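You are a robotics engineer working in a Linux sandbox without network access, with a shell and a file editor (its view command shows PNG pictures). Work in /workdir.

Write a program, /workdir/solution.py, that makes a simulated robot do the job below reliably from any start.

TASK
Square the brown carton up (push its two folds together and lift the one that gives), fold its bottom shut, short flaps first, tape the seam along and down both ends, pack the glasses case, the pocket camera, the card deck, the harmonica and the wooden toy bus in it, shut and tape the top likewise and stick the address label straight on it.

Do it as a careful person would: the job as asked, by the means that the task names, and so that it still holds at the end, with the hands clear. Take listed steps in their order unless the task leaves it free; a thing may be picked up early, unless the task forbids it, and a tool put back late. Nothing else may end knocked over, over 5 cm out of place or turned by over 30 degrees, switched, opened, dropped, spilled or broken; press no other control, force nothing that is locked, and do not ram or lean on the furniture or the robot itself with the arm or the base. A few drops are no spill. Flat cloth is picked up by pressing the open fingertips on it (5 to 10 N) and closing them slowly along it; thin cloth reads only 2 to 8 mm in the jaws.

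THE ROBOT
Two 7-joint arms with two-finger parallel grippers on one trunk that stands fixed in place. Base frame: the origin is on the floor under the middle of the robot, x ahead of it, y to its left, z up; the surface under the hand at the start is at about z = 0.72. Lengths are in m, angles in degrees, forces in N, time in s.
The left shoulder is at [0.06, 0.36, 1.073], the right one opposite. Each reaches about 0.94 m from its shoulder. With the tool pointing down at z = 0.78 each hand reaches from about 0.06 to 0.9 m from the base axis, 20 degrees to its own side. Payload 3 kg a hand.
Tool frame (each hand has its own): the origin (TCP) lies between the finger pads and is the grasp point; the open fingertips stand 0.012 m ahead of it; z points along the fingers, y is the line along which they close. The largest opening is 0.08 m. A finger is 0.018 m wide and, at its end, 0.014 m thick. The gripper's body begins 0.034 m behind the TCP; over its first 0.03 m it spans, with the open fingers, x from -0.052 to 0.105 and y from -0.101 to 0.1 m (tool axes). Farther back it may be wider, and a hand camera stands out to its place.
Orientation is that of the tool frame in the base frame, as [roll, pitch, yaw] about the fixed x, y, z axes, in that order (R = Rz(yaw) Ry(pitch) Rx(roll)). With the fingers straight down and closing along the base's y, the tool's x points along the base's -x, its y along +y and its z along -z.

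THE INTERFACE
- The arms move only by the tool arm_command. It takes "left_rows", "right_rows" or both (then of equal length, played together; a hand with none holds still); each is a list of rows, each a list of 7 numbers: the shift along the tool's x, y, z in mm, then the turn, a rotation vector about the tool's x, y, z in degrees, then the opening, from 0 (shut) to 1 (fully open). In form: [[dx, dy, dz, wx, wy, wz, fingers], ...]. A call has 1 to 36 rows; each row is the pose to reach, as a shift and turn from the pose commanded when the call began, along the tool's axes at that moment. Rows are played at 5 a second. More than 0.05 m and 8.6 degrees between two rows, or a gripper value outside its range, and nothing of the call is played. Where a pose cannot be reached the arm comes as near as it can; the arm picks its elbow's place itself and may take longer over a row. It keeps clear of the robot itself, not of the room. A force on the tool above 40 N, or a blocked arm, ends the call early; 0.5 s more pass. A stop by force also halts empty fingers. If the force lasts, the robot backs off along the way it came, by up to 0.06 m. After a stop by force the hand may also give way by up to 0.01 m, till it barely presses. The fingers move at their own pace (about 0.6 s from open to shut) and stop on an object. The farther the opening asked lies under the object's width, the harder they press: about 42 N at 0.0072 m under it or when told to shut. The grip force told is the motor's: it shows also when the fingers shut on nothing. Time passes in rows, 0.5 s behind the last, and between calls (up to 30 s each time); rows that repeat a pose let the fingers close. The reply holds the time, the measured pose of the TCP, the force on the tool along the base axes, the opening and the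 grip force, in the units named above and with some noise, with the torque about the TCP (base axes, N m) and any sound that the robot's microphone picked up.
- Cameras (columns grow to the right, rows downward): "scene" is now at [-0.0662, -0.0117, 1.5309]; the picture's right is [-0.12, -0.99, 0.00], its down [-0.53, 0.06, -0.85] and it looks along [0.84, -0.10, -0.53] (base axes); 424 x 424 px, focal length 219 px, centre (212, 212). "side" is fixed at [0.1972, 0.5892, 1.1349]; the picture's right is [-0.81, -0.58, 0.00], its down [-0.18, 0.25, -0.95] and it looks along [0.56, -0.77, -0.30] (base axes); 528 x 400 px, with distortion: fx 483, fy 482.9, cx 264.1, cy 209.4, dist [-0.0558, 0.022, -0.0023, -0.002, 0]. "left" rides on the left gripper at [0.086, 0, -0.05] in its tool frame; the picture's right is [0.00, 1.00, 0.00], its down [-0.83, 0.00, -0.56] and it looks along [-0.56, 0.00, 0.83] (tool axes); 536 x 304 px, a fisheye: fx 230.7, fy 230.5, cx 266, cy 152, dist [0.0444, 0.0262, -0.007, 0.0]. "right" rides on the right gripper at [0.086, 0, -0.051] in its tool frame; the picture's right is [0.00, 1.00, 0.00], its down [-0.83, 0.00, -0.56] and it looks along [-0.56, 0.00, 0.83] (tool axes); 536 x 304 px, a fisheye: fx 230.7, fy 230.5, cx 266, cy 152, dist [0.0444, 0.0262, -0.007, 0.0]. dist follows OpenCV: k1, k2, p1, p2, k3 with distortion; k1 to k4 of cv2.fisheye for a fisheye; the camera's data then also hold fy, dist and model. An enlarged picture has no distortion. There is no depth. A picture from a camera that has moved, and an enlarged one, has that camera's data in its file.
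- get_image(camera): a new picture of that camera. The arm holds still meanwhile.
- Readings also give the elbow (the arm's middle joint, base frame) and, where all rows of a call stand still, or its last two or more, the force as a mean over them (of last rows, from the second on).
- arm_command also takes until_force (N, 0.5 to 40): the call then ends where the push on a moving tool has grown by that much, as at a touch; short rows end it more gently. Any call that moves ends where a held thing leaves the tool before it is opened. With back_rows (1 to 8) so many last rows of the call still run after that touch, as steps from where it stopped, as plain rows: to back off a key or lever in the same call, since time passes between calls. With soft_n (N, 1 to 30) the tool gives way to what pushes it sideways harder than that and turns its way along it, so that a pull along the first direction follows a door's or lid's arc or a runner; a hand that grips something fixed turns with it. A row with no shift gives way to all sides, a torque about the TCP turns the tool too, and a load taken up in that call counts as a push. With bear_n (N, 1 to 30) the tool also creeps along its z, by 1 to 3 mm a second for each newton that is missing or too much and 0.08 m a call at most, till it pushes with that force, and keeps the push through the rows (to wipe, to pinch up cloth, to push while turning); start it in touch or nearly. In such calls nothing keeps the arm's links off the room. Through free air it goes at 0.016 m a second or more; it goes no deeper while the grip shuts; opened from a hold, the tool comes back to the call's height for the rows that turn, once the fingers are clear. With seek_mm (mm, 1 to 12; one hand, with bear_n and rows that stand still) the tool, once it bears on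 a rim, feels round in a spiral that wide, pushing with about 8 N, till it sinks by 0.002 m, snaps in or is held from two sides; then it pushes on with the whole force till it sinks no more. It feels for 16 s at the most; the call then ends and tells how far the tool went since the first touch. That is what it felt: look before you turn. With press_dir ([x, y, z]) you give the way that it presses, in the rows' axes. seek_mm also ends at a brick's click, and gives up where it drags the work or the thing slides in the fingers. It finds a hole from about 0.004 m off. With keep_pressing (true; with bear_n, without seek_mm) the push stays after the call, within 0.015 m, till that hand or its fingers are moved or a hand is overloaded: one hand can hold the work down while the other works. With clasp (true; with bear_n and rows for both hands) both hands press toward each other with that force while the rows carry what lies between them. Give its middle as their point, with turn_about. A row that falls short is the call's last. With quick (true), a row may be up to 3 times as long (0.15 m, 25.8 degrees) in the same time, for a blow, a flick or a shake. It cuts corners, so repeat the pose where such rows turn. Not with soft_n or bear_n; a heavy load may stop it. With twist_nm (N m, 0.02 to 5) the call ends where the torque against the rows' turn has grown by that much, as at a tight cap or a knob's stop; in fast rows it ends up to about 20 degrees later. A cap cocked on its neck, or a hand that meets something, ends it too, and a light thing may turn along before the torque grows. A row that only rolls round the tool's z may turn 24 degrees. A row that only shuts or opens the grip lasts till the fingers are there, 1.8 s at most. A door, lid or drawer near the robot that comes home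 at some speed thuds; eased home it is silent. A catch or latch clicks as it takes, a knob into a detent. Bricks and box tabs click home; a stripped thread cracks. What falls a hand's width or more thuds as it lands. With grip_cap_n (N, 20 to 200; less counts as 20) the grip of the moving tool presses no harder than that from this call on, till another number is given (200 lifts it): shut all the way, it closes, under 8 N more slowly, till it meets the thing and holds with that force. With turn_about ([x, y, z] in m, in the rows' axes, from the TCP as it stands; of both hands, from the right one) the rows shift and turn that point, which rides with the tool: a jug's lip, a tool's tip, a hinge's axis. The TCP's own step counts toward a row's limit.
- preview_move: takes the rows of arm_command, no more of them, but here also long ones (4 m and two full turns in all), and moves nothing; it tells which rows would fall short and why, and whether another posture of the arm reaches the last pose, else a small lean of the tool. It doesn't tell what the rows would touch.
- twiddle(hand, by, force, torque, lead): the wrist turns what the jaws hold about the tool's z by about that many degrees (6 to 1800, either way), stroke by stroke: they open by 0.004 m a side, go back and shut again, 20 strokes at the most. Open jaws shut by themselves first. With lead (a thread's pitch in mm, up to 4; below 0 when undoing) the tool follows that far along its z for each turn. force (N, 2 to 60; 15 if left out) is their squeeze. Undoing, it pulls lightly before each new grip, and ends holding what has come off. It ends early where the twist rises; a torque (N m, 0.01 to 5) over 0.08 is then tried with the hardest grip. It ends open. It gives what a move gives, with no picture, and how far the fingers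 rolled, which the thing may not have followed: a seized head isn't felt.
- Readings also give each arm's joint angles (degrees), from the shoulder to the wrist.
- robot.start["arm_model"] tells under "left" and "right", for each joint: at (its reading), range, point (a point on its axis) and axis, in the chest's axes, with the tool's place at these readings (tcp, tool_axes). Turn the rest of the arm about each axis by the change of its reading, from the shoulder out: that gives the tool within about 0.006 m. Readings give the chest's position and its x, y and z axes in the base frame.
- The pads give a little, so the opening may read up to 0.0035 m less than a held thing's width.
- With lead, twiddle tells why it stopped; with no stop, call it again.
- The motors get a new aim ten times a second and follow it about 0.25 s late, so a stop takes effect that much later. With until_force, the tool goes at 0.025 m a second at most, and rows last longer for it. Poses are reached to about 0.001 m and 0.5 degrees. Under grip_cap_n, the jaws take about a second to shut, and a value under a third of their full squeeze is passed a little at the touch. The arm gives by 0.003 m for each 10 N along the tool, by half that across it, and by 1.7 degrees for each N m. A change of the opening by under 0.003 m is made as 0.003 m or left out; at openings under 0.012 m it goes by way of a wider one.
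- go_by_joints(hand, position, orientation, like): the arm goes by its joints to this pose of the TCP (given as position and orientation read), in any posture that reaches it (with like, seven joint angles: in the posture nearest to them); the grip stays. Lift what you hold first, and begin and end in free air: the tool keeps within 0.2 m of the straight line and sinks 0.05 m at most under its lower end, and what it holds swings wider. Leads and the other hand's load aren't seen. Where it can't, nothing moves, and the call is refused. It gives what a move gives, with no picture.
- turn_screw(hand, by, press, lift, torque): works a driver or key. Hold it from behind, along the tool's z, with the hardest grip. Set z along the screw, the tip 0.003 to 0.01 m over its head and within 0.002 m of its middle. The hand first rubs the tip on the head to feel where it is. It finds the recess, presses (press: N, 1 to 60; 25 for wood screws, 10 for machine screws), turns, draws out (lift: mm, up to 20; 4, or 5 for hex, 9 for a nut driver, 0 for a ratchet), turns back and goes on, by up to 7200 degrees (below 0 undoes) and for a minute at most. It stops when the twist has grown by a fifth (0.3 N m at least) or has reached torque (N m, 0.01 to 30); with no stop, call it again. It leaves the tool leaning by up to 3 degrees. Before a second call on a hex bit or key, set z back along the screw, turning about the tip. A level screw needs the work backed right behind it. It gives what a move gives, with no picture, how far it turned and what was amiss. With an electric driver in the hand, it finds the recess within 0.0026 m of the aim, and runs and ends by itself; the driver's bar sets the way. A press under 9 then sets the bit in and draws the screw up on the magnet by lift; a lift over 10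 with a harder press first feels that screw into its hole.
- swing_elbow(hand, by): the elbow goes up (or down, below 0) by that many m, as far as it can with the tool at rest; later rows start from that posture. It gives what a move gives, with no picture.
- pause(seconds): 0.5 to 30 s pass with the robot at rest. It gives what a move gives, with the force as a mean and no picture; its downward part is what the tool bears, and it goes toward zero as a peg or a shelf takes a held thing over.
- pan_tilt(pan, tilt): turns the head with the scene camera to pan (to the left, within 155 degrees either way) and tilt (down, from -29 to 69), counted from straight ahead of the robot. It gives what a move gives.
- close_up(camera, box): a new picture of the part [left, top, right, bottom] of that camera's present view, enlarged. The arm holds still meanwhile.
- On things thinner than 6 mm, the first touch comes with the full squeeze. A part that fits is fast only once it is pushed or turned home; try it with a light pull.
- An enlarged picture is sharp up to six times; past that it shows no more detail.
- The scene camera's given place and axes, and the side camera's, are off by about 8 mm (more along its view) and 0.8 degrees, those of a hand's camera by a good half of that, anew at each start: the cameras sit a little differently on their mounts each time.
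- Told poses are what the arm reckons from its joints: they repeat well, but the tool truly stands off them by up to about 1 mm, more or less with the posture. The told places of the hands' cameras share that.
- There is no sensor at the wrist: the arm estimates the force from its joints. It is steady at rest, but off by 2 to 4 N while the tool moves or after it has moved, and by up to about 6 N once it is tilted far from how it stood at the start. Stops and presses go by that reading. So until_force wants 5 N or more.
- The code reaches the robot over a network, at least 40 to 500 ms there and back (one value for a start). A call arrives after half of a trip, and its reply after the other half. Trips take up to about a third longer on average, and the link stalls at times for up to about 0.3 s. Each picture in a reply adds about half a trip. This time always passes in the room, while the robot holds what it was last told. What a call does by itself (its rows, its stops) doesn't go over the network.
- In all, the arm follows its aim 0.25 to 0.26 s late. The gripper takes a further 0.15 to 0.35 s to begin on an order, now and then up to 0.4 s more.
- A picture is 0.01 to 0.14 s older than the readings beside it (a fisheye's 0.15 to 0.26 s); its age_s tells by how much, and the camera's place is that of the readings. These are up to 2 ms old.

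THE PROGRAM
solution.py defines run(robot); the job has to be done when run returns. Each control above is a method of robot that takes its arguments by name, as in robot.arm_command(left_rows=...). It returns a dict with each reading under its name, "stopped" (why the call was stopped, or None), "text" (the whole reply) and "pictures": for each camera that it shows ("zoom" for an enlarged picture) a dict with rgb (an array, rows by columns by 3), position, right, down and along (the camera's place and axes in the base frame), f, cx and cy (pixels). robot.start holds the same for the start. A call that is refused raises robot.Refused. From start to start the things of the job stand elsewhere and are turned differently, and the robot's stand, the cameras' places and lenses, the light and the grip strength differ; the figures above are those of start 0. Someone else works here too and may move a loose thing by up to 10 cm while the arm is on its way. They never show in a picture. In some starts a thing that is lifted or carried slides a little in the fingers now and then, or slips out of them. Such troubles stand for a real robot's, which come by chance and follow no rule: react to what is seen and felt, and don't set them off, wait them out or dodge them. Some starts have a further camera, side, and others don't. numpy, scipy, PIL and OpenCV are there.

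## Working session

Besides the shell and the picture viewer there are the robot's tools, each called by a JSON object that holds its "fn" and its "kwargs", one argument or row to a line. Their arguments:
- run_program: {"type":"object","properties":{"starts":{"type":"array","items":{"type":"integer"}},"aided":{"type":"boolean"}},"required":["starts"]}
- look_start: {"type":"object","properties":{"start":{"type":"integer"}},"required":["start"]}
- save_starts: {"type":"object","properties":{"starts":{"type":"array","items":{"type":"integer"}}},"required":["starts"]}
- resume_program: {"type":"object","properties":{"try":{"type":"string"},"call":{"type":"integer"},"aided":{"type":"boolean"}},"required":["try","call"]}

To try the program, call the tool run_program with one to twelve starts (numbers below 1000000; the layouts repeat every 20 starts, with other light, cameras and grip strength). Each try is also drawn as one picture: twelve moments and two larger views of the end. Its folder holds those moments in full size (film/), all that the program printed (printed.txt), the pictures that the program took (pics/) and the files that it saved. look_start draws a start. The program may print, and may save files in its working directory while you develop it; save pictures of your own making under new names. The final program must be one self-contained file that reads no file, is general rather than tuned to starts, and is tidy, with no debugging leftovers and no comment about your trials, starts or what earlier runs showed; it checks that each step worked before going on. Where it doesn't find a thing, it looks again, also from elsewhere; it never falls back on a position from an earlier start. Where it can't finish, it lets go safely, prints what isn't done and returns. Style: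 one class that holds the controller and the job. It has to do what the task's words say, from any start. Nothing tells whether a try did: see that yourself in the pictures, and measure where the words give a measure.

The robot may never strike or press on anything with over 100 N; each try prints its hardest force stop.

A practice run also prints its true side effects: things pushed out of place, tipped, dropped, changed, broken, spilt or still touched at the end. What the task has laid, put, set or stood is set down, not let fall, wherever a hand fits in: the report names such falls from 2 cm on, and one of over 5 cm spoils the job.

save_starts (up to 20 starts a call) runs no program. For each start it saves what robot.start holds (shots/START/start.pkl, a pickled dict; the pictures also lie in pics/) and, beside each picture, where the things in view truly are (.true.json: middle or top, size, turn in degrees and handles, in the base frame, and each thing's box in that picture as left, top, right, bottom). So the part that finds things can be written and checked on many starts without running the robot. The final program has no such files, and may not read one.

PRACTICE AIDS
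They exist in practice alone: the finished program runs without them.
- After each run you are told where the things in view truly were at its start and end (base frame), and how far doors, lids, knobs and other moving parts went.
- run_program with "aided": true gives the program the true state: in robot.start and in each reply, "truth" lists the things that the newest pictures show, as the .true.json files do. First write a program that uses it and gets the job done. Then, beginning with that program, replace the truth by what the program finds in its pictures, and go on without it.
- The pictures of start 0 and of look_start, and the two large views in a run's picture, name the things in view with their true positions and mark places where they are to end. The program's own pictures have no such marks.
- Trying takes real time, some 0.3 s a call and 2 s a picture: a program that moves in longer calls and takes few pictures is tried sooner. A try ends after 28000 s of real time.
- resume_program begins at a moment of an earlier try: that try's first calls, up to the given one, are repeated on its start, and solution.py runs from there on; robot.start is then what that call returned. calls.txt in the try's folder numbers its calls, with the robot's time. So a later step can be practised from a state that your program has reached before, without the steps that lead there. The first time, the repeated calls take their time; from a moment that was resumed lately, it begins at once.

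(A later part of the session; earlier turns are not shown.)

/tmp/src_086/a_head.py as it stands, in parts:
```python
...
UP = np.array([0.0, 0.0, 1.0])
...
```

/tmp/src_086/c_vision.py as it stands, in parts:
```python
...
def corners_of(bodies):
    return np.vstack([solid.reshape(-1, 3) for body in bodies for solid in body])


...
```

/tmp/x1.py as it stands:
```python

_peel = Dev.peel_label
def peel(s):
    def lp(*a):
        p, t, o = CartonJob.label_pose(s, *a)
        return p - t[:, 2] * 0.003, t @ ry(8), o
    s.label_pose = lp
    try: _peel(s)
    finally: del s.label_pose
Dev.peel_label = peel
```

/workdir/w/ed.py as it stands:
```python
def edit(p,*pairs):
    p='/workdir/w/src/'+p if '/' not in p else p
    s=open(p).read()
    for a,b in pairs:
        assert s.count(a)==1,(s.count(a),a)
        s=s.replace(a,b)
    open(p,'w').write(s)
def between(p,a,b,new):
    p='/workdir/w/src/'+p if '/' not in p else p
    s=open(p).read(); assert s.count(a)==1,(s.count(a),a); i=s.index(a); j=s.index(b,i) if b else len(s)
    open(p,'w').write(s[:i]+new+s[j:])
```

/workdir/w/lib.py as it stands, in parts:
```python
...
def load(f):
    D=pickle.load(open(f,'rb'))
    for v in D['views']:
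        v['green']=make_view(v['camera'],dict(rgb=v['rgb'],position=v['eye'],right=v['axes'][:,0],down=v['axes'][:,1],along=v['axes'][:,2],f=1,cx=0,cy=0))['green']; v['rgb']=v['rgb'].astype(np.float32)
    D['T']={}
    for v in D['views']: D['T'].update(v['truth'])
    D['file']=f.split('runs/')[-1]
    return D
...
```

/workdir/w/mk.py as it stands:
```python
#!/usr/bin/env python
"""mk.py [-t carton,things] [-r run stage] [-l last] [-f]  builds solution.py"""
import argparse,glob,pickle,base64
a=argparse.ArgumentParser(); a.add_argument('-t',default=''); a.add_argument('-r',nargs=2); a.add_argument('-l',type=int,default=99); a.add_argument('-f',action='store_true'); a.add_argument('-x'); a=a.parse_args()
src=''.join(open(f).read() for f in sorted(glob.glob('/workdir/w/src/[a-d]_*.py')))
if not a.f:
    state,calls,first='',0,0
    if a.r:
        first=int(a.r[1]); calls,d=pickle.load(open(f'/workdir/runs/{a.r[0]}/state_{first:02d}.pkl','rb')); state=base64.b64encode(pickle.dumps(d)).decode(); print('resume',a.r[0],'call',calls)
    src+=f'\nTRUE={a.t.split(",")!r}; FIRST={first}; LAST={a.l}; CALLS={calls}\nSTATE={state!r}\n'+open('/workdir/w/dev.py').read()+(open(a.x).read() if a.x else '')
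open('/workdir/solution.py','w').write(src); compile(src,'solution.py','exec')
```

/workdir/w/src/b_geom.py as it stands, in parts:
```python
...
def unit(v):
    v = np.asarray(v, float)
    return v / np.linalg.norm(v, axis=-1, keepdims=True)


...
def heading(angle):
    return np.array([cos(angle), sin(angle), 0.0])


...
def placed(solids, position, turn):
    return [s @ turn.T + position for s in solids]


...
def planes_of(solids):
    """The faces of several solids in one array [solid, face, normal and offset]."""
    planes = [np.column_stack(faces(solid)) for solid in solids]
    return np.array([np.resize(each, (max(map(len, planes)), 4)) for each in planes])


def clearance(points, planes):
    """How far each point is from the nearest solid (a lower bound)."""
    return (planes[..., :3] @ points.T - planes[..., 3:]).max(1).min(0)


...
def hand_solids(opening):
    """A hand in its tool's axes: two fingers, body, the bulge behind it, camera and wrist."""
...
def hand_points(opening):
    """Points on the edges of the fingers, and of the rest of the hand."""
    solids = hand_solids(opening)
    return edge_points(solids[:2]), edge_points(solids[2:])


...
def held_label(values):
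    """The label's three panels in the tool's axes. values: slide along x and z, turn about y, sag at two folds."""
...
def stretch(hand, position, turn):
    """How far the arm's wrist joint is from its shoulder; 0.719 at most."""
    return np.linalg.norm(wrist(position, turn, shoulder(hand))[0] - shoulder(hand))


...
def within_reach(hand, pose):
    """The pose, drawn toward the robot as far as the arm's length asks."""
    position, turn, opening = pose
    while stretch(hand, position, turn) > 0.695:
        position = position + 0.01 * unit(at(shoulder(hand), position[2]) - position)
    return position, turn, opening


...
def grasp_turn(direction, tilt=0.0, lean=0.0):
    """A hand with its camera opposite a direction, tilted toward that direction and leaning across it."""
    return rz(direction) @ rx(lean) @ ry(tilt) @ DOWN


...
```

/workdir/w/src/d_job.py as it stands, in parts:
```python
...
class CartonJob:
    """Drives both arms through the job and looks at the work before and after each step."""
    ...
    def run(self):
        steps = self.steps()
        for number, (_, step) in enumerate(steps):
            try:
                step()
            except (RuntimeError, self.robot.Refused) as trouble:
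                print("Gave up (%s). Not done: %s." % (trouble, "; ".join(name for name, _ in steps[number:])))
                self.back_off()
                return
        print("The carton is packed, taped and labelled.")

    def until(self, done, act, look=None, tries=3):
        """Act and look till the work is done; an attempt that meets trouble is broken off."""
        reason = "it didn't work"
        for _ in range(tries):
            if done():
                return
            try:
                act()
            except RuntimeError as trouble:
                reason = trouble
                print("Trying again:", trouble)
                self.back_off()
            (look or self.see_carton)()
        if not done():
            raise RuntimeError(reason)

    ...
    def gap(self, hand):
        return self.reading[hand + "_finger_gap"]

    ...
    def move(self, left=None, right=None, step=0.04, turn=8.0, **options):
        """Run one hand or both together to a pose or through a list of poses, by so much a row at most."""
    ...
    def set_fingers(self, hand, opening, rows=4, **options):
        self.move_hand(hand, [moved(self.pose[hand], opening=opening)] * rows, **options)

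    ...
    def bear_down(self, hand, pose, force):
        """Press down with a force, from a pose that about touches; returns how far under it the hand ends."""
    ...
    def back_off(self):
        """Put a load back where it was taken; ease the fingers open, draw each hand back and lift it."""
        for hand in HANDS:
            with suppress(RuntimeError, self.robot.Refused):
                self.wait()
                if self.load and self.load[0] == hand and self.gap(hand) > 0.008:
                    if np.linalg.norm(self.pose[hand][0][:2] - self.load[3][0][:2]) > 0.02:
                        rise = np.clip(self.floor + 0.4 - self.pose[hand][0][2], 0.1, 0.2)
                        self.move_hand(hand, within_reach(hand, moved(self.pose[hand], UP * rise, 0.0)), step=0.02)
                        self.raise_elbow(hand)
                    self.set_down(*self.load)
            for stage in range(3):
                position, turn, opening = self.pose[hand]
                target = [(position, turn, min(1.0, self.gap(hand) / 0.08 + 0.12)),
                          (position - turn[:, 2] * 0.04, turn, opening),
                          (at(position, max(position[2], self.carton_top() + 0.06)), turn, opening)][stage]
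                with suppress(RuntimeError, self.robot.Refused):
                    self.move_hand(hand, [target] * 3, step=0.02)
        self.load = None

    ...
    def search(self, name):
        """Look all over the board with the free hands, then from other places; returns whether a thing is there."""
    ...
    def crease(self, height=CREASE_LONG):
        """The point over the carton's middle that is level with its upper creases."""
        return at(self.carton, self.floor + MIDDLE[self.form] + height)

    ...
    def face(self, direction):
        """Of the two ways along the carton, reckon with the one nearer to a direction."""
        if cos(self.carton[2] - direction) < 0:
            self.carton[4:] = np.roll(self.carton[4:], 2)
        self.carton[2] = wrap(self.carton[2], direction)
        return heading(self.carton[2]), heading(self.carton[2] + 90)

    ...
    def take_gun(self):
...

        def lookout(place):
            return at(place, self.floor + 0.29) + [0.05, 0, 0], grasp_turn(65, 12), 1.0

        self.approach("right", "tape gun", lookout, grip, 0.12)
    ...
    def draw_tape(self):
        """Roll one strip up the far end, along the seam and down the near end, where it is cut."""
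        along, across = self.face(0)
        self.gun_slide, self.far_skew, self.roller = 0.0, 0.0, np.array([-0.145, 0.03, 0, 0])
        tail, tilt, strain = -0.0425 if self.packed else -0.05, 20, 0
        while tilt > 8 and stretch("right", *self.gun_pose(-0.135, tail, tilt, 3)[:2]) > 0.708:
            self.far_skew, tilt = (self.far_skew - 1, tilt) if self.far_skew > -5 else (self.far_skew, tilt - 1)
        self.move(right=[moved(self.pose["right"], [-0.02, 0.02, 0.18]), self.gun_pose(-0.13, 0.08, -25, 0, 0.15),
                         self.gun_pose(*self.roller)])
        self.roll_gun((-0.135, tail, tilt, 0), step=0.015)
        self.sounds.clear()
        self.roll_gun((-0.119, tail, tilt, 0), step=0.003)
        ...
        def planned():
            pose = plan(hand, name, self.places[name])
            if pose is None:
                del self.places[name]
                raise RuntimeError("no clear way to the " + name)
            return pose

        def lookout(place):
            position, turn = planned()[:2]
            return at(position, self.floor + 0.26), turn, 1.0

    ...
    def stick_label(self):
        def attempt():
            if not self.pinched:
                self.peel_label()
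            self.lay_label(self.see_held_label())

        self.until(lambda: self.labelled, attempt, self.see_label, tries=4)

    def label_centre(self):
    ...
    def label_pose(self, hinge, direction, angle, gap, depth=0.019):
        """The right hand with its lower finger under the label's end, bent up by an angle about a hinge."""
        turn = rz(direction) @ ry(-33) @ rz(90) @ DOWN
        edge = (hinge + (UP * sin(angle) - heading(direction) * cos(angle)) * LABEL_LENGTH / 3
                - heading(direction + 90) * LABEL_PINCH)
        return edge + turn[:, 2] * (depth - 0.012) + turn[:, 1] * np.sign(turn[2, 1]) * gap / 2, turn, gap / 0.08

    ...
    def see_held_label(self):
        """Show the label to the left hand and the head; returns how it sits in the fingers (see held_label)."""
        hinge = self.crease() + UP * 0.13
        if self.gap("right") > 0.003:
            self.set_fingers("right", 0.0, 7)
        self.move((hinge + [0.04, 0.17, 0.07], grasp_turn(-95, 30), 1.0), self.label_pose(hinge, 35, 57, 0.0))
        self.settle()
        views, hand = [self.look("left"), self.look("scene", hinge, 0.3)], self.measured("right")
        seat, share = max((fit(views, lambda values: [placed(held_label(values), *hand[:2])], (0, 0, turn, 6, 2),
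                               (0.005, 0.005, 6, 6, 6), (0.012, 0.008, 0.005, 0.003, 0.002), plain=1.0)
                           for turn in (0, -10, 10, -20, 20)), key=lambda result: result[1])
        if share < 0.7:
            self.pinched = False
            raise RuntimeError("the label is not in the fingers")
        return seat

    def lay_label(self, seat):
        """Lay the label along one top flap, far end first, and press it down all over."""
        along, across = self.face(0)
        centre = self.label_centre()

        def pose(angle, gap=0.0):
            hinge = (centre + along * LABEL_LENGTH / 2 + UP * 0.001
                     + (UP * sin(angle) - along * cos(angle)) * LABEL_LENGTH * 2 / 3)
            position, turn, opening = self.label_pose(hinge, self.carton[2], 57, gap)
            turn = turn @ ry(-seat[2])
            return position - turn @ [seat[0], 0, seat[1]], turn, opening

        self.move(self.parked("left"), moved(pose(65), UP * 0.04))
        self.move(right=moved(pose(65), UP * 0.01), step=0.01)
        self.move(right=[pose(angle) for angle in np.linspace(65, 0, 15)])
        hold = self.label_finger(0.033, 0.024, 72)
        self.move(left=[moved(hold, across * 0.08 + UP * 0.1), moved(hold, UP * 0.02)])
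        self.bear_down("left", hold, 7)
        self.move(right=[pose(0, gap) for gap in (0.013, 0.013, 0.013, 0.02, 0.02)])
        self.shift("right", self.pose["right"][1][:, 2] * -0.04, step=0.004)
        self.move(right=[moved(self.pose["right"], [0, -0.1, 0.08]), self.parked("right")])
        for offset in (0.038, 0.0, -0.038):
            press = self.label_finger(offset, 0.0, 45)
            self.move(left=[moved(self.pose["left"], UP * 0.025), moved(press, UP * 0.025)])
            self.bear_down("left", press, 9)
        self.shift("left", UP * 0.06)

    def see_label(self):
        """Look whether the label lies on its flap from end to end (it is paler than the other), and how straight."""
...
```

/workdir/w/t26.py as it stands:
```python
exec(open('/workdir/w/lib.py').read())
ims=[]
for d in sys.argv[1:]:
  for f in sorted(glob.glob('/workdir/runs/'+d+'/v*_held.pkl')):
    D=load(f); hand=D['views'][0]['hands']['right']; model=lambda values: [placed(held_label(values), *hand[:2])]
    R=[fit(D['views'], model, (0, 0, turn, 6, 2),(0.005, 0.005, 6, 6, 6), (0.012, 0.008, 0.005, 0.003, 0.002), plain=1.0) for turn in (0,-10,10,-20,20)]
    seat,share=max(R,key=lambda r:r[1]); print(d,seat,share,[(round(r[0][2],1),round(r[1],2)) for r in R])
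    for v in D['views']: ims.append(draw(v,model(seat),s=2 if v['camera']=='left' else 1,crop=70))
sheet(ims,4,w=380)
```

{"fn": "resume_program", "kwargs": {
  "try": "086_start54",
  "call": 530,
  "aided": true
}}

```text
start 54: the program ran to its end; ended at 1246 s after 87 calls; force stops 0; side effects: none; picture: runs/088_start54/film.png
truly, at the start (base frame, m): brown carton middle [0.717, -0.096, 0.731], turned -92.0 degrees; glasses case middle [0.889, 0.129, 0.746], turned -92.0 degrees; brown carton inside top [0.672, -0.094, 0.812], turned -92.0 degrees; pocket camera middle [0.791, 0.207, 0.743], turned -92.0 degrees; card deck middle [0.787, 0.086, 0.738], turned -92.0 degrees; harmonica middle [0.679, 0.136, 0.739], turned -92.0 degrees; wooden toy bus middle [0.696, -0.45, 0.746], turned -92.0 degrees; address label middle [0.825, -0.464, 0.804], turned -92.0 degrees; brown carton back bottom flap middle [0.621, -0.253, 0.74], turned to 0.0 degrees (shut 90.0, open 0.0); brown carton back wall middle [0.712, -0.255, 0.74], turned to 178.0 degrees (shut 90.0, open 0.0); brown carton front bottom flap middle [0.625, -0.093, 0.731], turned to 0.0 degrees (shut 90.0, open 0.0); brown carton left bottom flap middle [0.63, -0.063, 0.737], turned to 0.0 degrees (shut 90.0, open 0.0); green work board middle [0.744, -0.196, 0.724], turned -92.0 degrees
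truly, at the end (base frame, m): brown carton middle [0.658, -0.266, 0.781], turned 156.0 degrees; address label middle [0.63, -0.338, 0.729], turned -162.0 degrees; brown carton front top flap middle [0.674, -0.229, 0.832], turned to 90.2 degrees (shut 90.0, open 0.0); brown carton back top flap middle [0.71, -0.155, 0.832], turned to 90.3 degrees (shut 90.0, open 0.0); brown carton right top flap middle [0.627, -0.164, 0.828], turned to 90.0 degrees (shut 90.0, open 0.0); brown carton left top flap middle [0.758, -0.22, 0.828], turned to 90.0 degrees (shut 90.0, open 0.0); brown carton back wall middle [0.727, -0.117, 0.781], turned to 88.9 degrees (shut 90.0, open 0.0); brown carton right wall middle [0.59, -0.146, 0.781], turned to 91.1 degrees (shut 90.0, open 0.0); brown carton left wall middle [0.795, -0.237, 0.781], turned to 91.1 degrees (shut 90.0, open 0.0); label feeder middle [0.852, -0.465, 0.766], turned -92.0 degrees; green work board middle [0.744, -0.197, 0.724], turned -92.0 degrees; red tape gun middle [0.729, -0.591, 0.758], turned -4.0 degrees
truly, parts that move: brown carton back bottom flap turns from 90 (shut) to 0 (open) degrees: 0 at the start, 0 to 0 on the way, 0 at the end; brown carton back wall turns from 90 (shut) to 0 (open) degrees: 178 at the start, 88.9 to 178 on the way, 88.9 at the end; brown carton front bottom flap turns from 90 (shut) to 0 (open) degrees: 0 at the start, 0 to 90 on the way, 90 at the end; brown carton left bottom flap turns from 90 (shut) to 0 (open) degrees: 0 at the start, 0 to 0 on the way, 0 at the end; brown carton front top flap turns from 90 (shut) to 0 (open) degrees: 90.2 at the start, 90.2 to 90.2 on the way, 90.2 at the end; brown carton back top flap turns from 90 (shut) to 0 (open) degrees: 90.3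 at the start, 90.3 to 90.3 on the way, 90.3 at the end; brown carton right top flap turns from 90 (shut) to 0 (open) degrees: 90 at the start, 90 to 90 on the way, 90 at the end; brown carton left top flap turns from 90 (shut) to 0 (open) degrees: 90 at the start, 90 to 90 on the way, 90 at the end
Trying again: left hand out of reach, approached as far as the arm can: row 11 (row 11: the arm is stretched; short by 0.003 m and 0.0 degrees)
Trying again: left hand out of reach, approached as far as the arm can: row 7 (row 7: the arm is stretched; short by 0.008 m and 3.0 degrees)
Trying again: left hand out of reach, approached as far as the arm can: row 7 (row 7: the arm is stretched; short by 0.008 m and 3.0 degrees)
Trying again: left hand out of reach, approached as far as the arm can: row 7 (row 7: the arm is stretched; short by 0.008 m and 3.0 degrees)
Gave up (left hand out of reach, approached as far as the arm can: row 7 (row 7: the arm is stretched; short by 0.008 m and 3.0 degrees)). Not done: stick the label on; take the hands away.
```

```bash
cd /workdir; cat > /tmp/e6.py <<'EOF'
exec(open('/workdir/w/ed.py').read())
edit('d_job.py',
('''        if self.gap("right") > 0.003:
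            self.set_fingers("right", 0.0, 7)
        self.move((hinge + [0.04, 0.17, 0.07], grasp_turn(-95, 30), 1.0), self.label_pose(hinge, 35, 57, 0.0))
''','''        self.move(within_reach("left", (hinge + [0.01, 0.17, 0.05], grasp_turn(-85, 30), 1.0)),
                  self.label_pose(hinge, 40, 57, 0.0))
'''),
('''            self.lay_label(self.see_held_label())

        self.until(lambda: self.labelled, attempt, self.see_label, tries=4)
''','''            self.lay_label(self.see_held_label())

        self.until(lambda: self.labelled, attempt, lambda: self.pinched or self.see_label(), tries=4)
'''),
('''        self.bear_down("left", hold, 7)
''','''        self.bear_down("left", hold, 7)
        self.pinched = False
'''),
('''                self.back_off()
                return
        print("The carton is''','''                self.pinched = False
                self.back_off()
                return
        print("The carton is'''),
('''        """Put a load back where it was taken; ease the fingers open, draw each hand back and lift it."""
''','''        """Put a load back where it was taken; ease the fingers open, draw each hand back and lift it.

        A pinched label stays in the fingers, since it can't be picked up again.
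        """
'''),
('''                target = [(position, turn, min(1.0, self.gap(hand) / 0.08 + 0.12)),
''','''                eased = 0.0 if self.pinched and hand == "right" else min(1.0, self.gap(hand) / 0.08 + 0.12)
                target = [(position, turn, eased),
'''))
EOF
python /tmp/e6.py; python w/mk.py -r 086_start54 19 -x /tmp/x1.py; python - <<'EOF'
exec(open('/workdir/w/lib.py').read())
D=pickle.load(open('/workdir/runs/086_start54/state_19.pkl','rb'))[1]
j=CartonJob.__new__(CartonJob); j.__dict__.update(D)
h=j.crease()+UP*.13; R=j.label_pose(h,40,57,0); L0=(h + [0.01, 0.17, 0.05], grasp_turn(-85, 30), 1.0); L=within_reach("left", L0)
print(stretch('left',*L0[:2]),L[0],stretch('left',*L[:2]))
print('hands',clearance(np.vstack(hand_points(1.0))@L[1].T+L[0],planes_of(placed(hand_solids(0),*R[:2]))).min())
lab=placed(held_label([0,0,0,6,2]),*R[:2]); eye=L[0]+L[1]@[.086,0,-.05]; ax=L[1]@np.array([[0,1,0],[-.83,0,-.56],[-.56,0,.83]]).T
r=(corners_of([lab])-eye)@ax; print(np.degrees(np.arctan2(r[:,:2],r[:,2:])).min(0),np.degrees(np.arctan2(r[:,:2],r[:,2:])).max(0),unit(eye-h)@(heading(40)*.9+UP*.44))
EOF
```

```text
resume 086_start54 call 530
0.7452551038364627 [0.6516 0.0094 1.0118] 0.6870359627031354
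hands 0.045379219385063285
[-7.1256 40.7255] [18.1471 66.5551] 0.5995697417814205
```

{"fn": "resume_program", "kwargs": {
  "try": "086_start54",
  "call": 530,
  "aided": true
}}

```text
start 54: the program ran to its end; ended at 1201 s after 52 calls; force stops 0; side effects: none; picture: runs/089_start54/film.png
truly, at the start (base frame, m): brown carton middle [0.717, -0.096, 0.731], turned -92.0 degrees; glasses case middle [0.889, 0.129, 0.746], turned -92.0 degrees; brown carton inside top [0.672, -0.094, 0.812], turned -92.0 degrees; pocket camera middle [0.791, 0.207, 0.743], turned -92.0 degrees; card deck middle [0.787, 0.086, 0.738], turned -92.0 degrees; harmonica middle [0.679, 0.136, 0.739], turned -92.0 degrees; wooden toy bus middle [0.696, -0.45, 0.746], turned -92.0 degrees; address label middle [0.825, -0.464, 0.804], turned -92.0 degrees; brown carton back bottom flap middle [0.621, -0.253, 0.74], turned to 0.0 degrees (shut 90.0, open 0.0); brown carton back wall middle [0.712, -0.255, 0.74], turned to 178.0 degrees (shut 90.0, open 0.0); brown carton front bottom flap middle [0.625, -0.093, 0.731], turned to 0.0 degrees (shut 90.0, open 0.0); brown carton left bottom flap middle [0.63, -0.063, 0.737], turned to 0.0 degrees (shut 90.0, open 0.0); green work board middle [0.744, -0.196, 0.724], turned -92.0 degrees
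truly, at the end (base frame, m): brown carton middle [0.656, -0.265, 0.781], turned 156.0 degrees; address label middle [0.677, -0.138, 0.834], turned -111.0 degrees; red tape gun middle [0.729, -0.591, 0.758], turned -4.0 degrees; top bedroom chest drawer middle [0.15, -0.771, 1.037], slid to 0.0 (shut 0.0, open 0.313)
truly, parts that move: brown carton back bottom flap turns from 90 (shut) to 0 (open) degrees: 0 at the start, 0 to 0 on the way, 0 at the end; brown carton back wall turns from 90 (shut) to 0 (open) degrees: 178 at the start, 88.8 to 178 on the way, 88.8 at the end; brown carton front bottom flap turns from 90 (shut) to 0 (open) degrees: 0 at the start, 0 to 90 on the way, 90 at the end; brown carton left bottom flap turns from 90 (shut) to 0 (open) degrees: 0 at the start, 0 to 0 on the way, 0 at the end; brown carton front top flap turns from 90 (shut) to 0 (open) degrees: 90.2 at the start, 90.1 to 90.2 on the way, 90.1 at the end; brown carton back top flap turns from 90 (shut) to 0 (open) degrees: 90.3 at the start, 90.2 to 90.3 on the way, 90.2 at the end; brown carton right top flap turns from 90 (shut) to 0 (open) degrees: 90 at the start, 89.9 to 90 on the way, 89.9 at the end; brown carton left top flap turns from 90 (shut) to 0 (open) degrees: 90 at the start, 89.9 to 90 on the way, 89.9 at the end
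The label lies 2.4 degrees off the carton's length.
The carton is packed, taped and labelled.
```

```bash
cd /workdir; grep -E "HELD|truth label" runs/089_start54/log.txt | cut -c1-200; cat > /tmp/e7.py <<'EOF'
exec(open('/workdir/w/ed.py').read())
edit('d_job.py',('(hinge + [0.01, 0.17, 0.05], grasp_turn(-85, 30), 1.0)','(hinge + [0.05, 0.16, 0.04], grasp_turn(-98, -32), 1.0)'))
EOF
python /tmp/e7.py; python w/mk.py -r 086_start54 19 -x /tmp/x1.py; python - <<'EOF'
exec(open('/workdir/w/lib.py').read())
D=pickle.load(open('/workdir/runs/086_start54/state_19.pkl','rb'))[1]
j=CartonJob.__new__(CartonJob); j.__dict__.update(D)
h=j.crease()+UP*.13; R=j.label_pose(h,40,57,0); L0=(h + [0.05, 0.16, 0.04], grasp_turn(-98, -32), 1.0); L=within_reach("left", L0)
print(stretch('left',*L0[:2]),L[0],stretch('left',*L[:2]))
print('hands',clearance(np.vstack(hand_points(1.0))@L[1].T+L[0],planes_of(placed(hand_solids(0),*R[:2]))).min())
lab=placed(held_label([0,0,0,6,2]),*R[:2]); eye=L[0]+L[1]@[.086,0,-.05]; ax=L[1]@np.array([[0,1,0],[-.83,0,-.56],[-.56,0,.83]]).T
r=(corners_of([lab])-eye)@ax; print(np.degrees(np.arctan2(r[:,:2],r[:,2:])).min(0),np.degrees(np.arctan2(r[:,:2],r[:,2:])).max(0),unit(eye-h)@(heading(40)*.9+UP*.44))
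EOF
```

```text
   HELD [(array([-0.0003,  0.0056, -7.1327,  6.7352,  2.0862]), 1.0), (array([ 0.0001,  0.0022, -9.8247,  7.1887,  2.2163]), 1.0)]
   truth label [0.694, -0.182, 0.942] yaw -46.0 tilt 65 [0.887, 0.997]
   truth label [0.677, -0.138, 0.834] yaw -111.0 tilt 0 [0.833, 0.834]
resume 086_start54 call 530
0.6726376847753561 [ 0.7432 -0.0312  1.0018] 0.6726376847753561
hands 0.0709583359591135
[-16.4694  -2.1115] [ 4.6596 23.0628] 0.780386341460184
```

{"fn": "resume_program", "kwargs": {
  "try": "086_start54",
  "call": 530,
  "aided": true
}}

```text
start 54: the program ran to its end; ended at 1203 s after 54 calls; force stops 0; side effects: none; picture: runs/090_start54/film.png
truly, at the start (base frame, m): brown carton middle [0.717, -0.096, 0.731], turned -92.0 degrees; glasses case middle [0.889, 0.129, 0.746], turned -92.0 degrees; brown carton inside top [0.672, -0.094, 0.812], turned -92.0 degrees; pocket camera middle [0.791, 0.207, 0.743], turned -92.0 degrees; card deck middle [0.787, 0.086, 0.738], turned -92.0 degrees; harmonica middle [0.679, 0.136, 0.739], turned -92.0 degrees; wooden toy bus middle [0.696, -0.45, 0.746], turned -92.0 degrees; address label middle [0.825, -0.464, 0.804], turned -92.0 degrees; brown carton back bottom flap middle [0.621, -0.253, 0.74], turned to 0.0 degrees (shut 90.0, open 0.0); brown carton back wall middle [0.712, -0.255, 0.74], turned to 178.0 degrees (shut 90.0, open 0.0); brown carton front bottom flap middle [0.625, -0.093, 0.731], turned to 0.0 degrees (shut 90.0, open 0.0); brown carton left bottom flap middle [0.63, -0.063, 0.737], turned to 0.0 degrees (shut 90.0, open 0.0); green work board middle [0.744, -0.196, 0.724], turned -92.0 degrees
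truly, at the end (base frame, m): brown carton middle [0.658, -0.266, 0.781], turned 156.0 degrees; address label middle [0.68, -0.142, 0.834], turned -114.0 degrees; red tape gun middle [0.729, -0.591, 0.758], turned -4.0 degrees; top bedroom chest drawer middle [0.15, -0.771, 1.037], slid to 0.0 (shut 0.0, open 0.313)
truly, parts that move: brown carton back bottom flap turns from 90 (shut) to 0 (open) degrees: 0 at the start, 0 to 0 on the way, 0 at the end; brown carton back wall turns from 90 (shut) to 0 (open) degrees: 178 at the start, 88.9 to 178 on the way, 88.9 at the end; brown carton front bottom flap turns from 90 (shut) to 0 (open) degrees: 0 at the start, 0 to 90 on the way, 90 at the end; brown carton left bottom flap turns from 90 (shut) to 0 (open) degrees: 0 at the start, 0 to 0 on the way, 0 at the end; brown carton front top flap turns from 90 (shut) to 0 (open) degrees: 90.2 at the start, 90.1 to 90.2 on the way, 90.1 at the end; brown carton back top flap turns from 90 (shut) to 0 (open) degrees: 90.3 at the start, 90.2 to 90.3 on the way, 90.2 at the end; brown carton right top flap turns from 90 (shut) to 0 (open) degrees: 90 at the start, 89.9 to 90 on the way, 89.9 at the end; brown carton left top flap turns from 90 (shut) to 0 (open) degrees: 90 at the start, 89.9 to 90 on the way, 89.9 at the end
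The label lies 0.2 degrees off the carton's length.
The carton is packed, taped and labelled.
```

```bash
cd /workdir; grep -E "HELD|truth label" runs/090_start54/log.txt | cut -c1-200; grep -E "lay_label|see_held" runs/090_start54/log.txt | head -7 | cut -c1-190; python w/t26.py 090_start54
```

```text
   HELD [(array([ 0.0013, -0.0041, -8.4035,  8.2517,  0.4595]), 0.88), (array([ 0.0014, -0.0042, -8.5287,  8.2091,  0.5609]), 0.88)]
   truth label [0.692, -0.187, 0.95] yaw -46.0 tilt 65 [0.896, 1.005]
   truth label [0.68, -0.142, 0.834] yaw -114.0 tilt 0 [0.833, 0.834]
546 see_held_label t=1140 |l p[ 0.7424 -0.0311  1.0024] F[2. 2. 0.] g0.0800 q24,44,-1,67,35,63,-89 |r p[ 0.6946 -0.2189  0.9889] F[ 0. -2.  1.] g0.0004 q-24,17,38,123,21,14,-140
550 lay_label t=1146 |l p[0.5392 0.2798 1.0997] F[1. 2. 1.] g0.0800 q29,-12,-18,127,-4,64,-17 |r p[ 0.6781 -0.1658  0.9654] F[ 2.  2. -1.] g0.0004 q37,19,-16,114,-42,36,-8
551 lay_label t=1148 |r p[ 0.6779 -0.1641  0.9363] F[ 1. -0. -0.] g0.0004 q37,22,-17,114,-44,34,-5
552 lay_label t=1151 |r p[ 0.6384 -0.1463  0.8573] F[1. 0. 0.] g0.0004 q41,28,-18,119,-51,28,7
553 lay_label t=1158 |l p[ 0.7202 -0.12    0.8666] F[0. 0. 1.] g0.0000 q24,69,0,52,79,73,60
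558 lay_label t=1163 |r p[ 0.6456 -0.1496  0.8624] F[1. 0. 0.] g0.0206 q40,28,-18,118,-50,28,5
559 lay_label t=1166 |r p[ 0.6282 -0.1356  0.896 ] F[ 2. -1. -2.] g0.0206 q41,22,-16,120,-49,32,4
090_start54 [ 0.0013 -0.0041 -8.4035  8.2517  0.4595] 0.875 [(np.float64(-8.4), 0.87), (np.float64(-8.4), 0.88), (np.float64(3.3), 0.66), (np.float64(-8.5), 0.88), (np.float64(16.1), 0.56)]
(382, 661, 3)
```

View /workdir/w/v.png

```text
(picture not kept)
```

```bash
cd /workdir; sed -i 's/        if share < 0.7:/        if share < 0.6:/' w/src/d_job.py; python w/sum.py runs/086_start4[0234] runs/086_start4[57] runs/086_start5* | grep -vE "TAPE True|LABEL True|truth label" | cut -c1-150; grep -B9 -A2 "TROUBLE" runs/086_start43/log.txt | cut -c1-200
```

```text
## 086_start40
  10  TROUBLE 10 RuntimeError('no proper hold on the card deck')
  carton maxerr [1.8 2.8 0.6 0.6 4.8 3.2 2.2 3.4] min share 0.69 big F ['33:push_folds:30', '33:push_folds:31']
## 086_start42
  19  NOT FOUND tape gun [0.6773 -0.6432 -2.4964] ERR [-2.2 0.1 -0.5] truth {'name': 'red tape gun', 'centre': [0.728, -0.628, 0.758], 'size': [0.307,
  carton maxerr [1.9 2.4 0.7 1.5 3.6 2.9 3.2 2.4] min share 0.66 big F ['33:push_folds:33', '33:push_folds:33']
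## 086_start43
  12  TROUBLE 12 RuntimeError("stopped in row 6 (left hand): the force on the tool changed by as much as was asked
  19  found tape gun [0.6818 -0.6588 0.4661] ERR [3.6 -6.3 3.5] 
  carton maxerr [3.4 2.3 1.5 0.9 4.7 2.6 4.5 2.9] min share 0.70 big F ['33:push_folds:32', '33:push_folds:32']
## 086_start44
  10 226 take  stopped in row 4 (right hand): the held thing left the tool
  10  TROUBLE 10 RuntimeError('stopped in row 4 (right hand): the held thing left the tool
  19  found tape gun [0.6897 -0.6279 0.3444] ERR [1.5 -5.4 3.3] 
  carton maxerr [2.9 2.1 0.5 1.3 2.8 2.  2.5 2.5] min share 0.64 big F ['33:push_folds:34', '33:push_folds:32']
## 086_start45
  carton maxerr [1.4 3.5 1.1 2.9 3.2 2.4 2.7 2. ] min share 0.64 big F ['33:push_folds:35', '33:push_folds:34']
## 086_start47
  19  NOT FOUND tape gun [0.6846 -0.6207 -0.9193] ERR [-2.1 -0.5 0.1] truth {'name': 'red tape gun', 'centre': [0.735, -0.604, 0.758], 'size': [0.307,
  carton maxerr [2.7 4.5 0.9 1.5 3.1 1.9 3.1 3. ] min share 0.64 big F ['33:push_folds:32']
## 086_start51
  13  NOT FOUND tape gun [0.6758 -0.6076 -2.6103] ERR [-2.4 -0.1 0.4] truth {'name': 'red tape gun', 'centre': [0.727, -0.593, 0.758], 'size': [0.307,
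  19  NOT FOUND tape gun [0.6783 -0.6089 -3.3201] ERR [-2.6 -0.2 0.7] truth {'name': 'red tape gun', 'centre': [0.73, -0.595, 0.758], 'size': [0.307, 
  carton maxerr [1.6 1.1 0.8 2.7 3.1 2.6 2.4 2.8] min share 0.72 big F ['33:push_folds:30', '33:push_folds:32']
## 086_start54
  10 227 lay_in  heard: thud / stopped in row 9 (right hand): the held thing left the tool
  10  TROUBLE 10 RuntimeError('stopped in row 9 (right hand): the held thing left the tool
  carton maxerr [1.8 1.8 0.7 2.7 3.7 2.2 2.9 4. ] min share 0.64 big F ['33:push_folds:31', '33:push_folds:34']
## 086_start57
  19  found tape gun [0.6942 -0.6649 1.5119] ERR [7.1 -14.8 9.5] 
  carton maxerr [0.9 0.6 0.7 2.9 5.  2.3 5.1 2.3] min share 0.71 big F ['33:push_folds:34', '33:push_folds:34']
## 086_start58
  5 carton err [-0.9  4.7 -1.   1.2  0.4  0.  -0.3 -0.1] [0.71 0.71 0.67]
  carton maxerr [1.8 4.7 1.  2.7 3.7 2.3 3.3 2.1] min share 0.67 big F ['33:push_folds:32', '33:push_folds:33']
## 086_start59
  19  NOT FOUND tape gun [0.6791 -0.6143 -2.354] ERR [-1.1 -0.9 0.6] truth {'name': 'red tape gun', 'centre': [0.729, -0.599, 0.758], 'size': [0.307, 
  carton maxerr [1.2 1.4 0.8 2.6 4.1 1.2 2.5 1. ] min share 0.79 big F ['33:push_folds:30', '33:push_folds:31']
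   found glasses case [ 0.8918  0.0827 87.8224] ERR [-1.2  0.7 -0.2] 
   found harmonica [ 0.6795  0.0906 87.8409] ERR [-3.5  0.6 -0.2] 
302 approach t=649 |l p[0.8706 0.1304 0.8522] F[-0.  1.  0.] g0.0799 q17,60,-6,65,69,35,70
303 approach:wait t=650 |l p[0.8704 0.13   0.8522] F[-0.  1.  1.] g0.0799 |r p[ 0.5412 -0.6394  1.1   ] F[-1. -4.  0.] g0.0799
304 get_image left
   found glasses case [ 0.8921  0.0825 87.8497] ERR [-0.9  0.5 -0.2] 
   found glasses case [ 0.892   0.0826 87.8601] ERR [-1.   0.6 -0.1] 
305 take t=654 |l p[0.8924 0.0976 0.8142] F[-1. -2.  0.] g0.0799 q18,74,-7,47,65,36,78
306 take t=657 |l p[0.8926 0.0974 0.7614] F[-1.  1.  1.] g0.0799 q17,86,-7,33,63,37,81 ## stopped in row 6 (left hand): the force on the tool changed by as much as was asked; the commanded pose now li
   TROUBLE 12 RuntimeError("stopped in row 6 (left hand): the force on the tool changed by as much as was asked; the commanded pose now lies on the row's line, as far along as the tool got")
307 back_off:wait t=658 |l p[0.8926 0.0974 0.7614] F[-1.  1.  1.] g0.0799 |r p[ 0.5411 -0.6394  1.1   ] F[ 0. -5.  2.] g0.0799
308 back_off t=659 |l p[0.8926 0.0974 0.7614] F[-1.  1.  1.] g0.0799 q17,86,-7,33,63,37,81
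```

```bash
cd /workdir; cat > /tmp/e8.py <<'EOF'
exec(open('/workdir/w/ed.py').read())
edit('d_job.py',
('''            except (RuntimeError, self.robot.Refused) as trouble:
                print("Gave up''','''            except Exception as trouble:
                print("Gave up'''),
('''            except RuntimeError as trouble:
                reason = trouble
''','''            except (RuntimeError, self.robot.Refused) as trouble:
                reason = trouble
'''))
EOF
python /tmp/e8.py; python w/mk.py -f; cat > w/lint.py <<'EOF'
import ast,re,collections
src=open('/workdir/solution.py').read(); T=ast.parse(src)
loads=collections.Counter(n.id for n in ast.walk(T) if isinstance(n,ast.Name) and isinstance(n.ctx,ast.Load))
attrs=collections.Counter(n.attr for n in ast.walk(T) if isinstance(n,ast.Attribute) and isinstance(n.ctx,ast.Load))
for n in T.body:
    names=[n.name] if isinstance(n,(ast.FunctionDef,ast.ClassDef)) else [x.id for x in ast.walk(n) if isinstance(x,ast.Name) and isinstance(x.ctx,ast.Store)] if isinstance(n,ast.Assign) else [a.asname or a.name for a in n.names] if isinstance(n,(ast.Import,ast.ImportFrom)) else []
    for x in names:
        if not loads[x] and x!='run': print('unused global',x)
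    if isinstance(n,ast.ClassDef):
        for m in n.body:
            if isinstance(m,ast.FunctionDef) and not attrs[m.name] and m.name!='__init__': print('unused method',m.name)
for a in {n.attr for n in ast.walk(T) if isinstance(n,ast.Attribute) and isinstance(n.ctx,ast.Store)}:
    if not attrs[a]: print('unused attr',a)
for f in ast.walk(T):
    if isinstance(f,ast.FunctionDef):
        L={n.id for n in ast.walk(f) if isinstance(n,ast.Name) and isinstance(n.ctx,ast.Load)}
        for x in {n.id for n in ast.walk(f) if isinstance(n,ast.Name) and isinstance(n.ctx,ast.Store)}|{a.arg for a in f.args.args}:
            if x not in L and x not in('_','self'): print('unused',x,'in',f.name)
for i,l in enumerate(src.split('\n'),1):
    if len(l)>120 or l!=l.rstrip(): print('line',i)
    if re.search(r'truth|debug|trial run|start \d|open\(|pickle',l): print('word',i,l)
print(len(src.split('\n')),'lines')
EOF
python w/lint.py; grep -n "print(" solution.py
```

```text
unused along in draw_tape
unused place in lookout
1756 lines
688:def footprint(views, form, guess, reach, floor):
753:                print("Gave up (%s). Not done: %s." % (trouble, "; ".join(name for name, _ in steps[number:])))
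757:        print("The carton is packed, taped and labelled.")
769:                print("Trying again:", trouble)
1082:                start = footprint(views, other, guess, 0.34, self.floor)
1583:                print("The %s left the fingers over the carton and is not on the board, so it is inside." % name)
1751:            print("The label lies %.1f degrees off the carton's length." % abs(place[2] - self.carton[2]))
```

```bash
cd /workdir; cat > /tmp/e9.py <<'EOF'
exec(open('/workdir/w/ed.py').read())
edit('d_job.py',
('''where it is cut."""
        along, across = self.face(0)
''','''where it is cut."""
        across = self.face(0)[1]
'''),
('''        def lookout(place):
            position, turn = planned()[:2]
''','''        def lookout(_):
            position, turn = planned()[:2]
'''))
EOF
python /tmp/e9.py; python w/mk.py -f; python w/lint.py; cp solution.py w/final_091.py; rm -rf /tmp/src_091; cp -r w/src /tmp/src_091; md5sum solution.py
```

```text
1756 lines
d19f7b2e8d27fdc816350dec106f1958  solution.py
```

{"fn": "run_program", "kwargs": {
  "starts": [100,101,102,103,104,105,106,107,108,109,110,111]
}}

```text
start 100: the program ran to its end; ended at 1425 s after 670 calls; force stops 0; side effects: none; picture: runs/091_start100/film.png
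truly, at the start (base frame, m): brown carton middle [0.716, -0.115, 0.731], turned -91.0 degrees; glasses case middle [0.886, 0.111, 0.746], turned -91.0 degrees; brown carton inside top [0.671, -0.114, 0.812], turned -91.0 degrees; pocket camera middle [0.788, 0.188, 0.743], turned -91.0 degrees; card deck middle [0.785, 0.067, 0.738], turned -91.0 degrees; harmonica middle [0.676, 0.116, 0.739], turned -91.0 degrees; wooden toy bus middle [0.697, -0.47, 0.746], turned -91.0 degrees; address label middle [0.827, -0.483, 0.804], turned -91.0 degrees; brown carton back bottom flap middle [0.62, -0.273, 0.74], turned to 0.0 degrees (shut 90.0, open 0.0); brown carton right bottom flap middle [0.624, -0.303, 0.734], turned to -0.0 degrees (shut 90.0, open 0.0); brown carton left wall middle [0.716, -0.085, 0.737], turned to 2.0 degrees (shut 90.0, open 0.0); brown carton left bottom flap middle [0.629, -0.083, 0.737], turned to 0.0 degrees (shut 90.0, open 0.0); brown carton back wall middle [0.712, -0.275, 0.74], turned to 178.0 degrees (shut 90.0, open 0.0); brown carton left top flap middle [0.804, -0.087, 0.737], turned to 0.0 degrees (shut 90.0, open 0.0); brown carton front bottom flap middle [0.624, -0.113, 0.731], turned to 0.0 degrees (shut 90.0, open 0.0); green work board middle [0.743, -0.216, 0.724], turned -91.0 degrees
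truly, at the end (base frame, m): brown carton middle [0.659, -0.261, 0.781], turned 157.0 degrees; glasses case middle [0.694, -0.186, 0.751], turned -113.0 degrees; brown carton inside top [0.691, -0.186, 0.737], turned 157.0 degrees; pocket camera middle [0.619, -0.153, 0.75], turned 65.0 degrees; card deck middle [0.768, -0.216, 0.746], turned 66.0 degrees; harmonica middle [0.691, -0.184, 0.812], turned 67.0 degrees; wooden toy bus middle [0.692, -0.185, 0.785], turned 68.0 degrees; address label middle [0.677, -0.135, 0.834], turned -112.0 degrees; red tape gun middle [0.729, -0.61, 0.758], turned -4.0 degrees; top bedroom chest drawer middle [0.15, -0.771, 1.037], slid to 0.0 (shut 0.0, open 0.313)
truly, parts that move: brown carton back bottom flap turns from 90 (shut) to 0 (open) degrees: 0 at the start, 0 to 90.3 on the way, 90 at the end; brown carton right bottom flap turns from 90 (shut) to 0 (open) degrees: -0 at the start, -0 to 144.6 on the way, 89.7 at the end; brown carton left wall turns from 90 (shut) to 0 (open) degrees: 2 at the start, 2 to 99.3 on the way, 91.1 at the end; brown carton left bottom flap turns from 90 (shut) to 0 (open) degrees: 0 at the start, 0 to 145.1 on the way, 89.7 at the end; brown carton back wall turns from 90 (shut) to 0 (open) degrees: 178 at the start, 46 to 178 on the way, 88.9 at the end; brown carton left top flap turns from 90 (shut) to 0 (open) degrees: 0 at the start, 0 to 146.3 on the way, 89.9 at the end; brown carton front bottom flap turns from 90 (shut) to 0 (open) degrees: 0 at the start, -2.7 to 90.3 on the way, 90 at the end; top bedroom chest drawer slides from 0 (shut) to 313 (open) mm: 0 at the start, 0 to 0 on the way, 0 at the end
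Trying again: stopped in row 2 (right hand): the force on the tool changed by as much as was asked; the commanded pose now lies on the row's line, as far along as the tool got
Trying again: stopped in row 13 (right hand): the held thing left the tool; the commanded pose is now the measured one
Trying again: stopped in row 4 (right hand): the held thing left the tool; the commanded pose is now the measured one
The label lies 1.0 degrees off the carton's length.
The carton is packed, taped and labelled.

start 101: the program ran to its end; ended at 1202 s after 565 calls; force stops 0; side effects: none; picture: runs/091_start101/film.png
truly, at the start (base frame, m): brown carton middle [0.705, -0.11, 0.731], turned -90.0 degrees; glasses case middle [0.87, 0.12, 0.746], turned -90.0 degrees; brown carton inside top [0.66, -0.11, 0.812], turned -90.0 degrees; pocket camera middle [0.77, 0.195, 0.743], turned -90.0 degrees; card deck middle [0.77, 0.074, 0.738], turned -90.0 degrees; harmonica middle [0.66, 0.12, 0.739], turned -90.0 degrees; wooden toy bus middle [0.695, -0.465, 0.746], turned -90.0 degrees; address label middle [0.825, -0.475, 0.804], turned -90.0 degrees; brown carton back bottom flap middle [0.614, -0.27, 0.74], turned to 0.0 degrees (shut 90.0, open 0.0); brown carton back wall middle [0.705, -0.27, 0.74], turned to 178.0 degrees (shut 90.0, open 0.0); brown carton front bottom flap middle [0.614, -0.11, 0.731], turned to 0.0 degrees (shut 90.0, open 0.0); brown carton left bottom flap middle [0.618, -0.08, 0.737], turned to 0.0 degrees (shut 90.0, open 0.0); green work board middle [0.735, -0.21, 0.724], turned -90.0 degrees; brown carton left wall middle [0.705, -0.08, 0.737], turned to 2.0 degrees (shut 90.0, open 0.0); brown carton back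 top flap middle [0.796, -0.27, 0.74], turned to 0.0 degrees (shut 90.0, open 0.0)
truly, at the end (base frame, m): brown carton middle [0.655, -0.265, 0.781], turned 156.0 degrees; glasses case middle [0.691, -0.188, 0.749], turned 67.0 degrees; brown carton inside top [0.688, -0.19, 0.737], turned 156.0 degrees; pocket camera middle [0.616, -0.157, 0.75], turned 64.0 degrees; card deck middle [0.765, -0.221, 0.746], turned 65.0 degrees; harmonica middle [0.692, -0.189, 0.81], turned 67.0 degrees; wooden toy bus middle [0.693, -0.189, 0.783], turned 67.0 degrees; address label middle [0.676, -0.139, 0.834], turned -114.0 degrees; red tape gun middle [0.733, -0.601, 0.758], turned -1.0 degrees; top bedroom chest drawer middle [0.15, -0.771, 1.037], slid to 0.0 (shut 0.0, open 0.313)
truly, parts that move: brown carton back bottom flap turns from 90 (shut) to 0 (open) degrees: 0 at the start, 0 to 90.3 on the way, 90 at the end; brown carton back wall turns from 90 (shut) to 0 (open) degrees: 178 at the start, 45.1 to 178 on the way, 88.8 at the end; brown carton front bottom flap turns from 90 (shut) to 0 (open) degrees: 0 at the start, -2.7 to 90.3 on the way, 90 at the end; brown carton left bottom flap turns from 90 (shut) to 0 (open) degrees: 0 at the start, 0 to 145.7 on the way, 89.7 at the end; brown carton left wall turns from 90 (shut) to 0 (open) degrees: 2 at the start, 2 to 100.4 on the way, 91.2 at the end; brown carton back top flap turns from 90 (shut) to 0 (open) degrees: 0 at the start, -70.3 to 90.3 on the way, 90.2 at the end; top bedroom chest drawer slides from 0 (shut) to 313 (open) mm: 0 at the start, 0 to 0 on the way, 0 at the end; brown carton right bottom flap turns from 90 (shut) to 0 (open) degrees: -0 at the start, -0 to 145.1 on the way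, 89.7 at the end
Trying again: no proper hold on the glasses case
The label lies 0.2 degrees off the carton's length.
The carton is packed, taped and labelled.

start 102: the program ran to its end; ended at 1198 s after 560 calls; force stops 0; side effects: none; picture: runs/091_start102/film.png
truly, at the start (base frame, m): brown carton middle [0.711, -0.133, 0.731], turned -91.0 degrees; glasses case middle [0.881, 0.093, 0.746], turned -91.0 degrees; brown carton inside top [0.666, -0.131, 0.812], turned -91.0 degrees; pocket camera middle [0.783, 0.171, 0.743], turned -91.0 degrees; card deck middle [0.78, 0.05, 0.738], turned -91.0 degrees; harmonica middle [0.672, 0.098, 0.739], turned -91.0 degrees; wooden toy bus middle [0.692, -0.487, 0.746], turned -91.0 degrees; address label middle [0.821, -0.501, 0.804], turned -91.0 degrees; brown carton back bottom flap middle [0.615, -0.29, 0.74], turned to 0.0 degrees (shut 90.0, open 0.0); brown carton right bottom flap middle [0.618, -0.32, 0.734], turned to -0.0 degrees (shut 90.0, open 0.0); brown carton back wall middle [0.707, -0.292, 0.74], turned to 178.0 degrees (shut 90.0, open 0.0); brown carton front bottom flap middle [0.619, -0.13, 0.731], turned to 0.0 degrees (shut 90.0, open 0.0); brown carton left bottom flap middle [0.624, -0.1, 0.737], turned to 0.0 degrees (shut 90.0, open 0.0); green work board middle [0.738, -0.233, 0.724], turned -91.0 degrees; brown carton back top flap middle [0.798, -0.295, 0.74], turned to 0.0 degrees (shut 90.0, open 0.0); brown carton left wall middle [0.711, -0.102, 0.737], turned to 2.0 degrees (shut 90.0, open 0.0)
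truly, at the end (base frame, m): brown carton middle [0.655, -0.266, 0.781], turned 156.0 degrees; glasses case middle [0.691, -0.191, 0.749], turned 66.0 degrees; brown carton inside top [0.688, -0.191, 0.737], turned 156.0 degrees; pocket camera middle [0.615, -0.156, 0.75], turned 65.0 degrees; card deck middle [0.763, -0.225, 0.746], turned 65.0 degrees; harmonica middle [0.69, -0.191, 0.81], turned 66.0 degrees; wooden toy bus middle [0.688, -0.191, 0.783], turned 66.0 degrees; address label middle [0.673, -0.142, 0.834], turned -114.0 degrees; red tape gun middle [0.725, -0.629, 0.758], turned -3.0 degrees; top bedroom chest drawer middle [0.15, -0.771, 1.037], slid to 0.0 (shut 0.0, open 0.313)
truly, parts that move: brown carton back bottom flap turns from 90 (shut) to 0 (open) degrees: 0 at the start, 0 to 90.4 on the way, 90 at the end; brown carton right bottom flap turns from 90 (shut) to 0 (open) degrees: -0 at the start, -0 to 145.4 on the way, 89.7 at the end; brown carton back wall turns from 90 (shut) to 0 (open) degrees: 178 at the start, 45.5 to 178 on the way, 89.6 at the end; brown carton front bottom flap turns from 90 (shut) to 0 (open) degrees: 0 at the start, -2.7 to 90.3 on the way, 90 at the end; brown carton left bottom flap turns from 90 (shut) to 0 (open) degrees: 0 at the start, 0 to 144 on the way, 89.7 at the end; brown carton back top flap turns from 90 (shut) to 0 (open) degrees: 0 at the start, -69.2 to 90.3 on the way, 90.2 at the end; brown carton left wall turns from 90 (shut) to 0 (open) degrees: 2 at the start, 2 to 98 on the way, 90.4 at the end; top bedroom chest drawer slides from 0 (shut) to 313 (open) mm: 0 at the start, 0 to 0 on the way, 0 at the end
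Trying again: stopped in row 4 (right hand): the force on the tool changed by as much as was asked; the commanded pose now lies on the row's line, as far along as the tool got
The label lies 0.0 degrees off the carton's length.
The carton is packed, taped and labelled.

start 103: the program ran to its end; ended at 1308 s after 679 calls; force stops 0; side effects: none; picture: runs/091_start103/film.png
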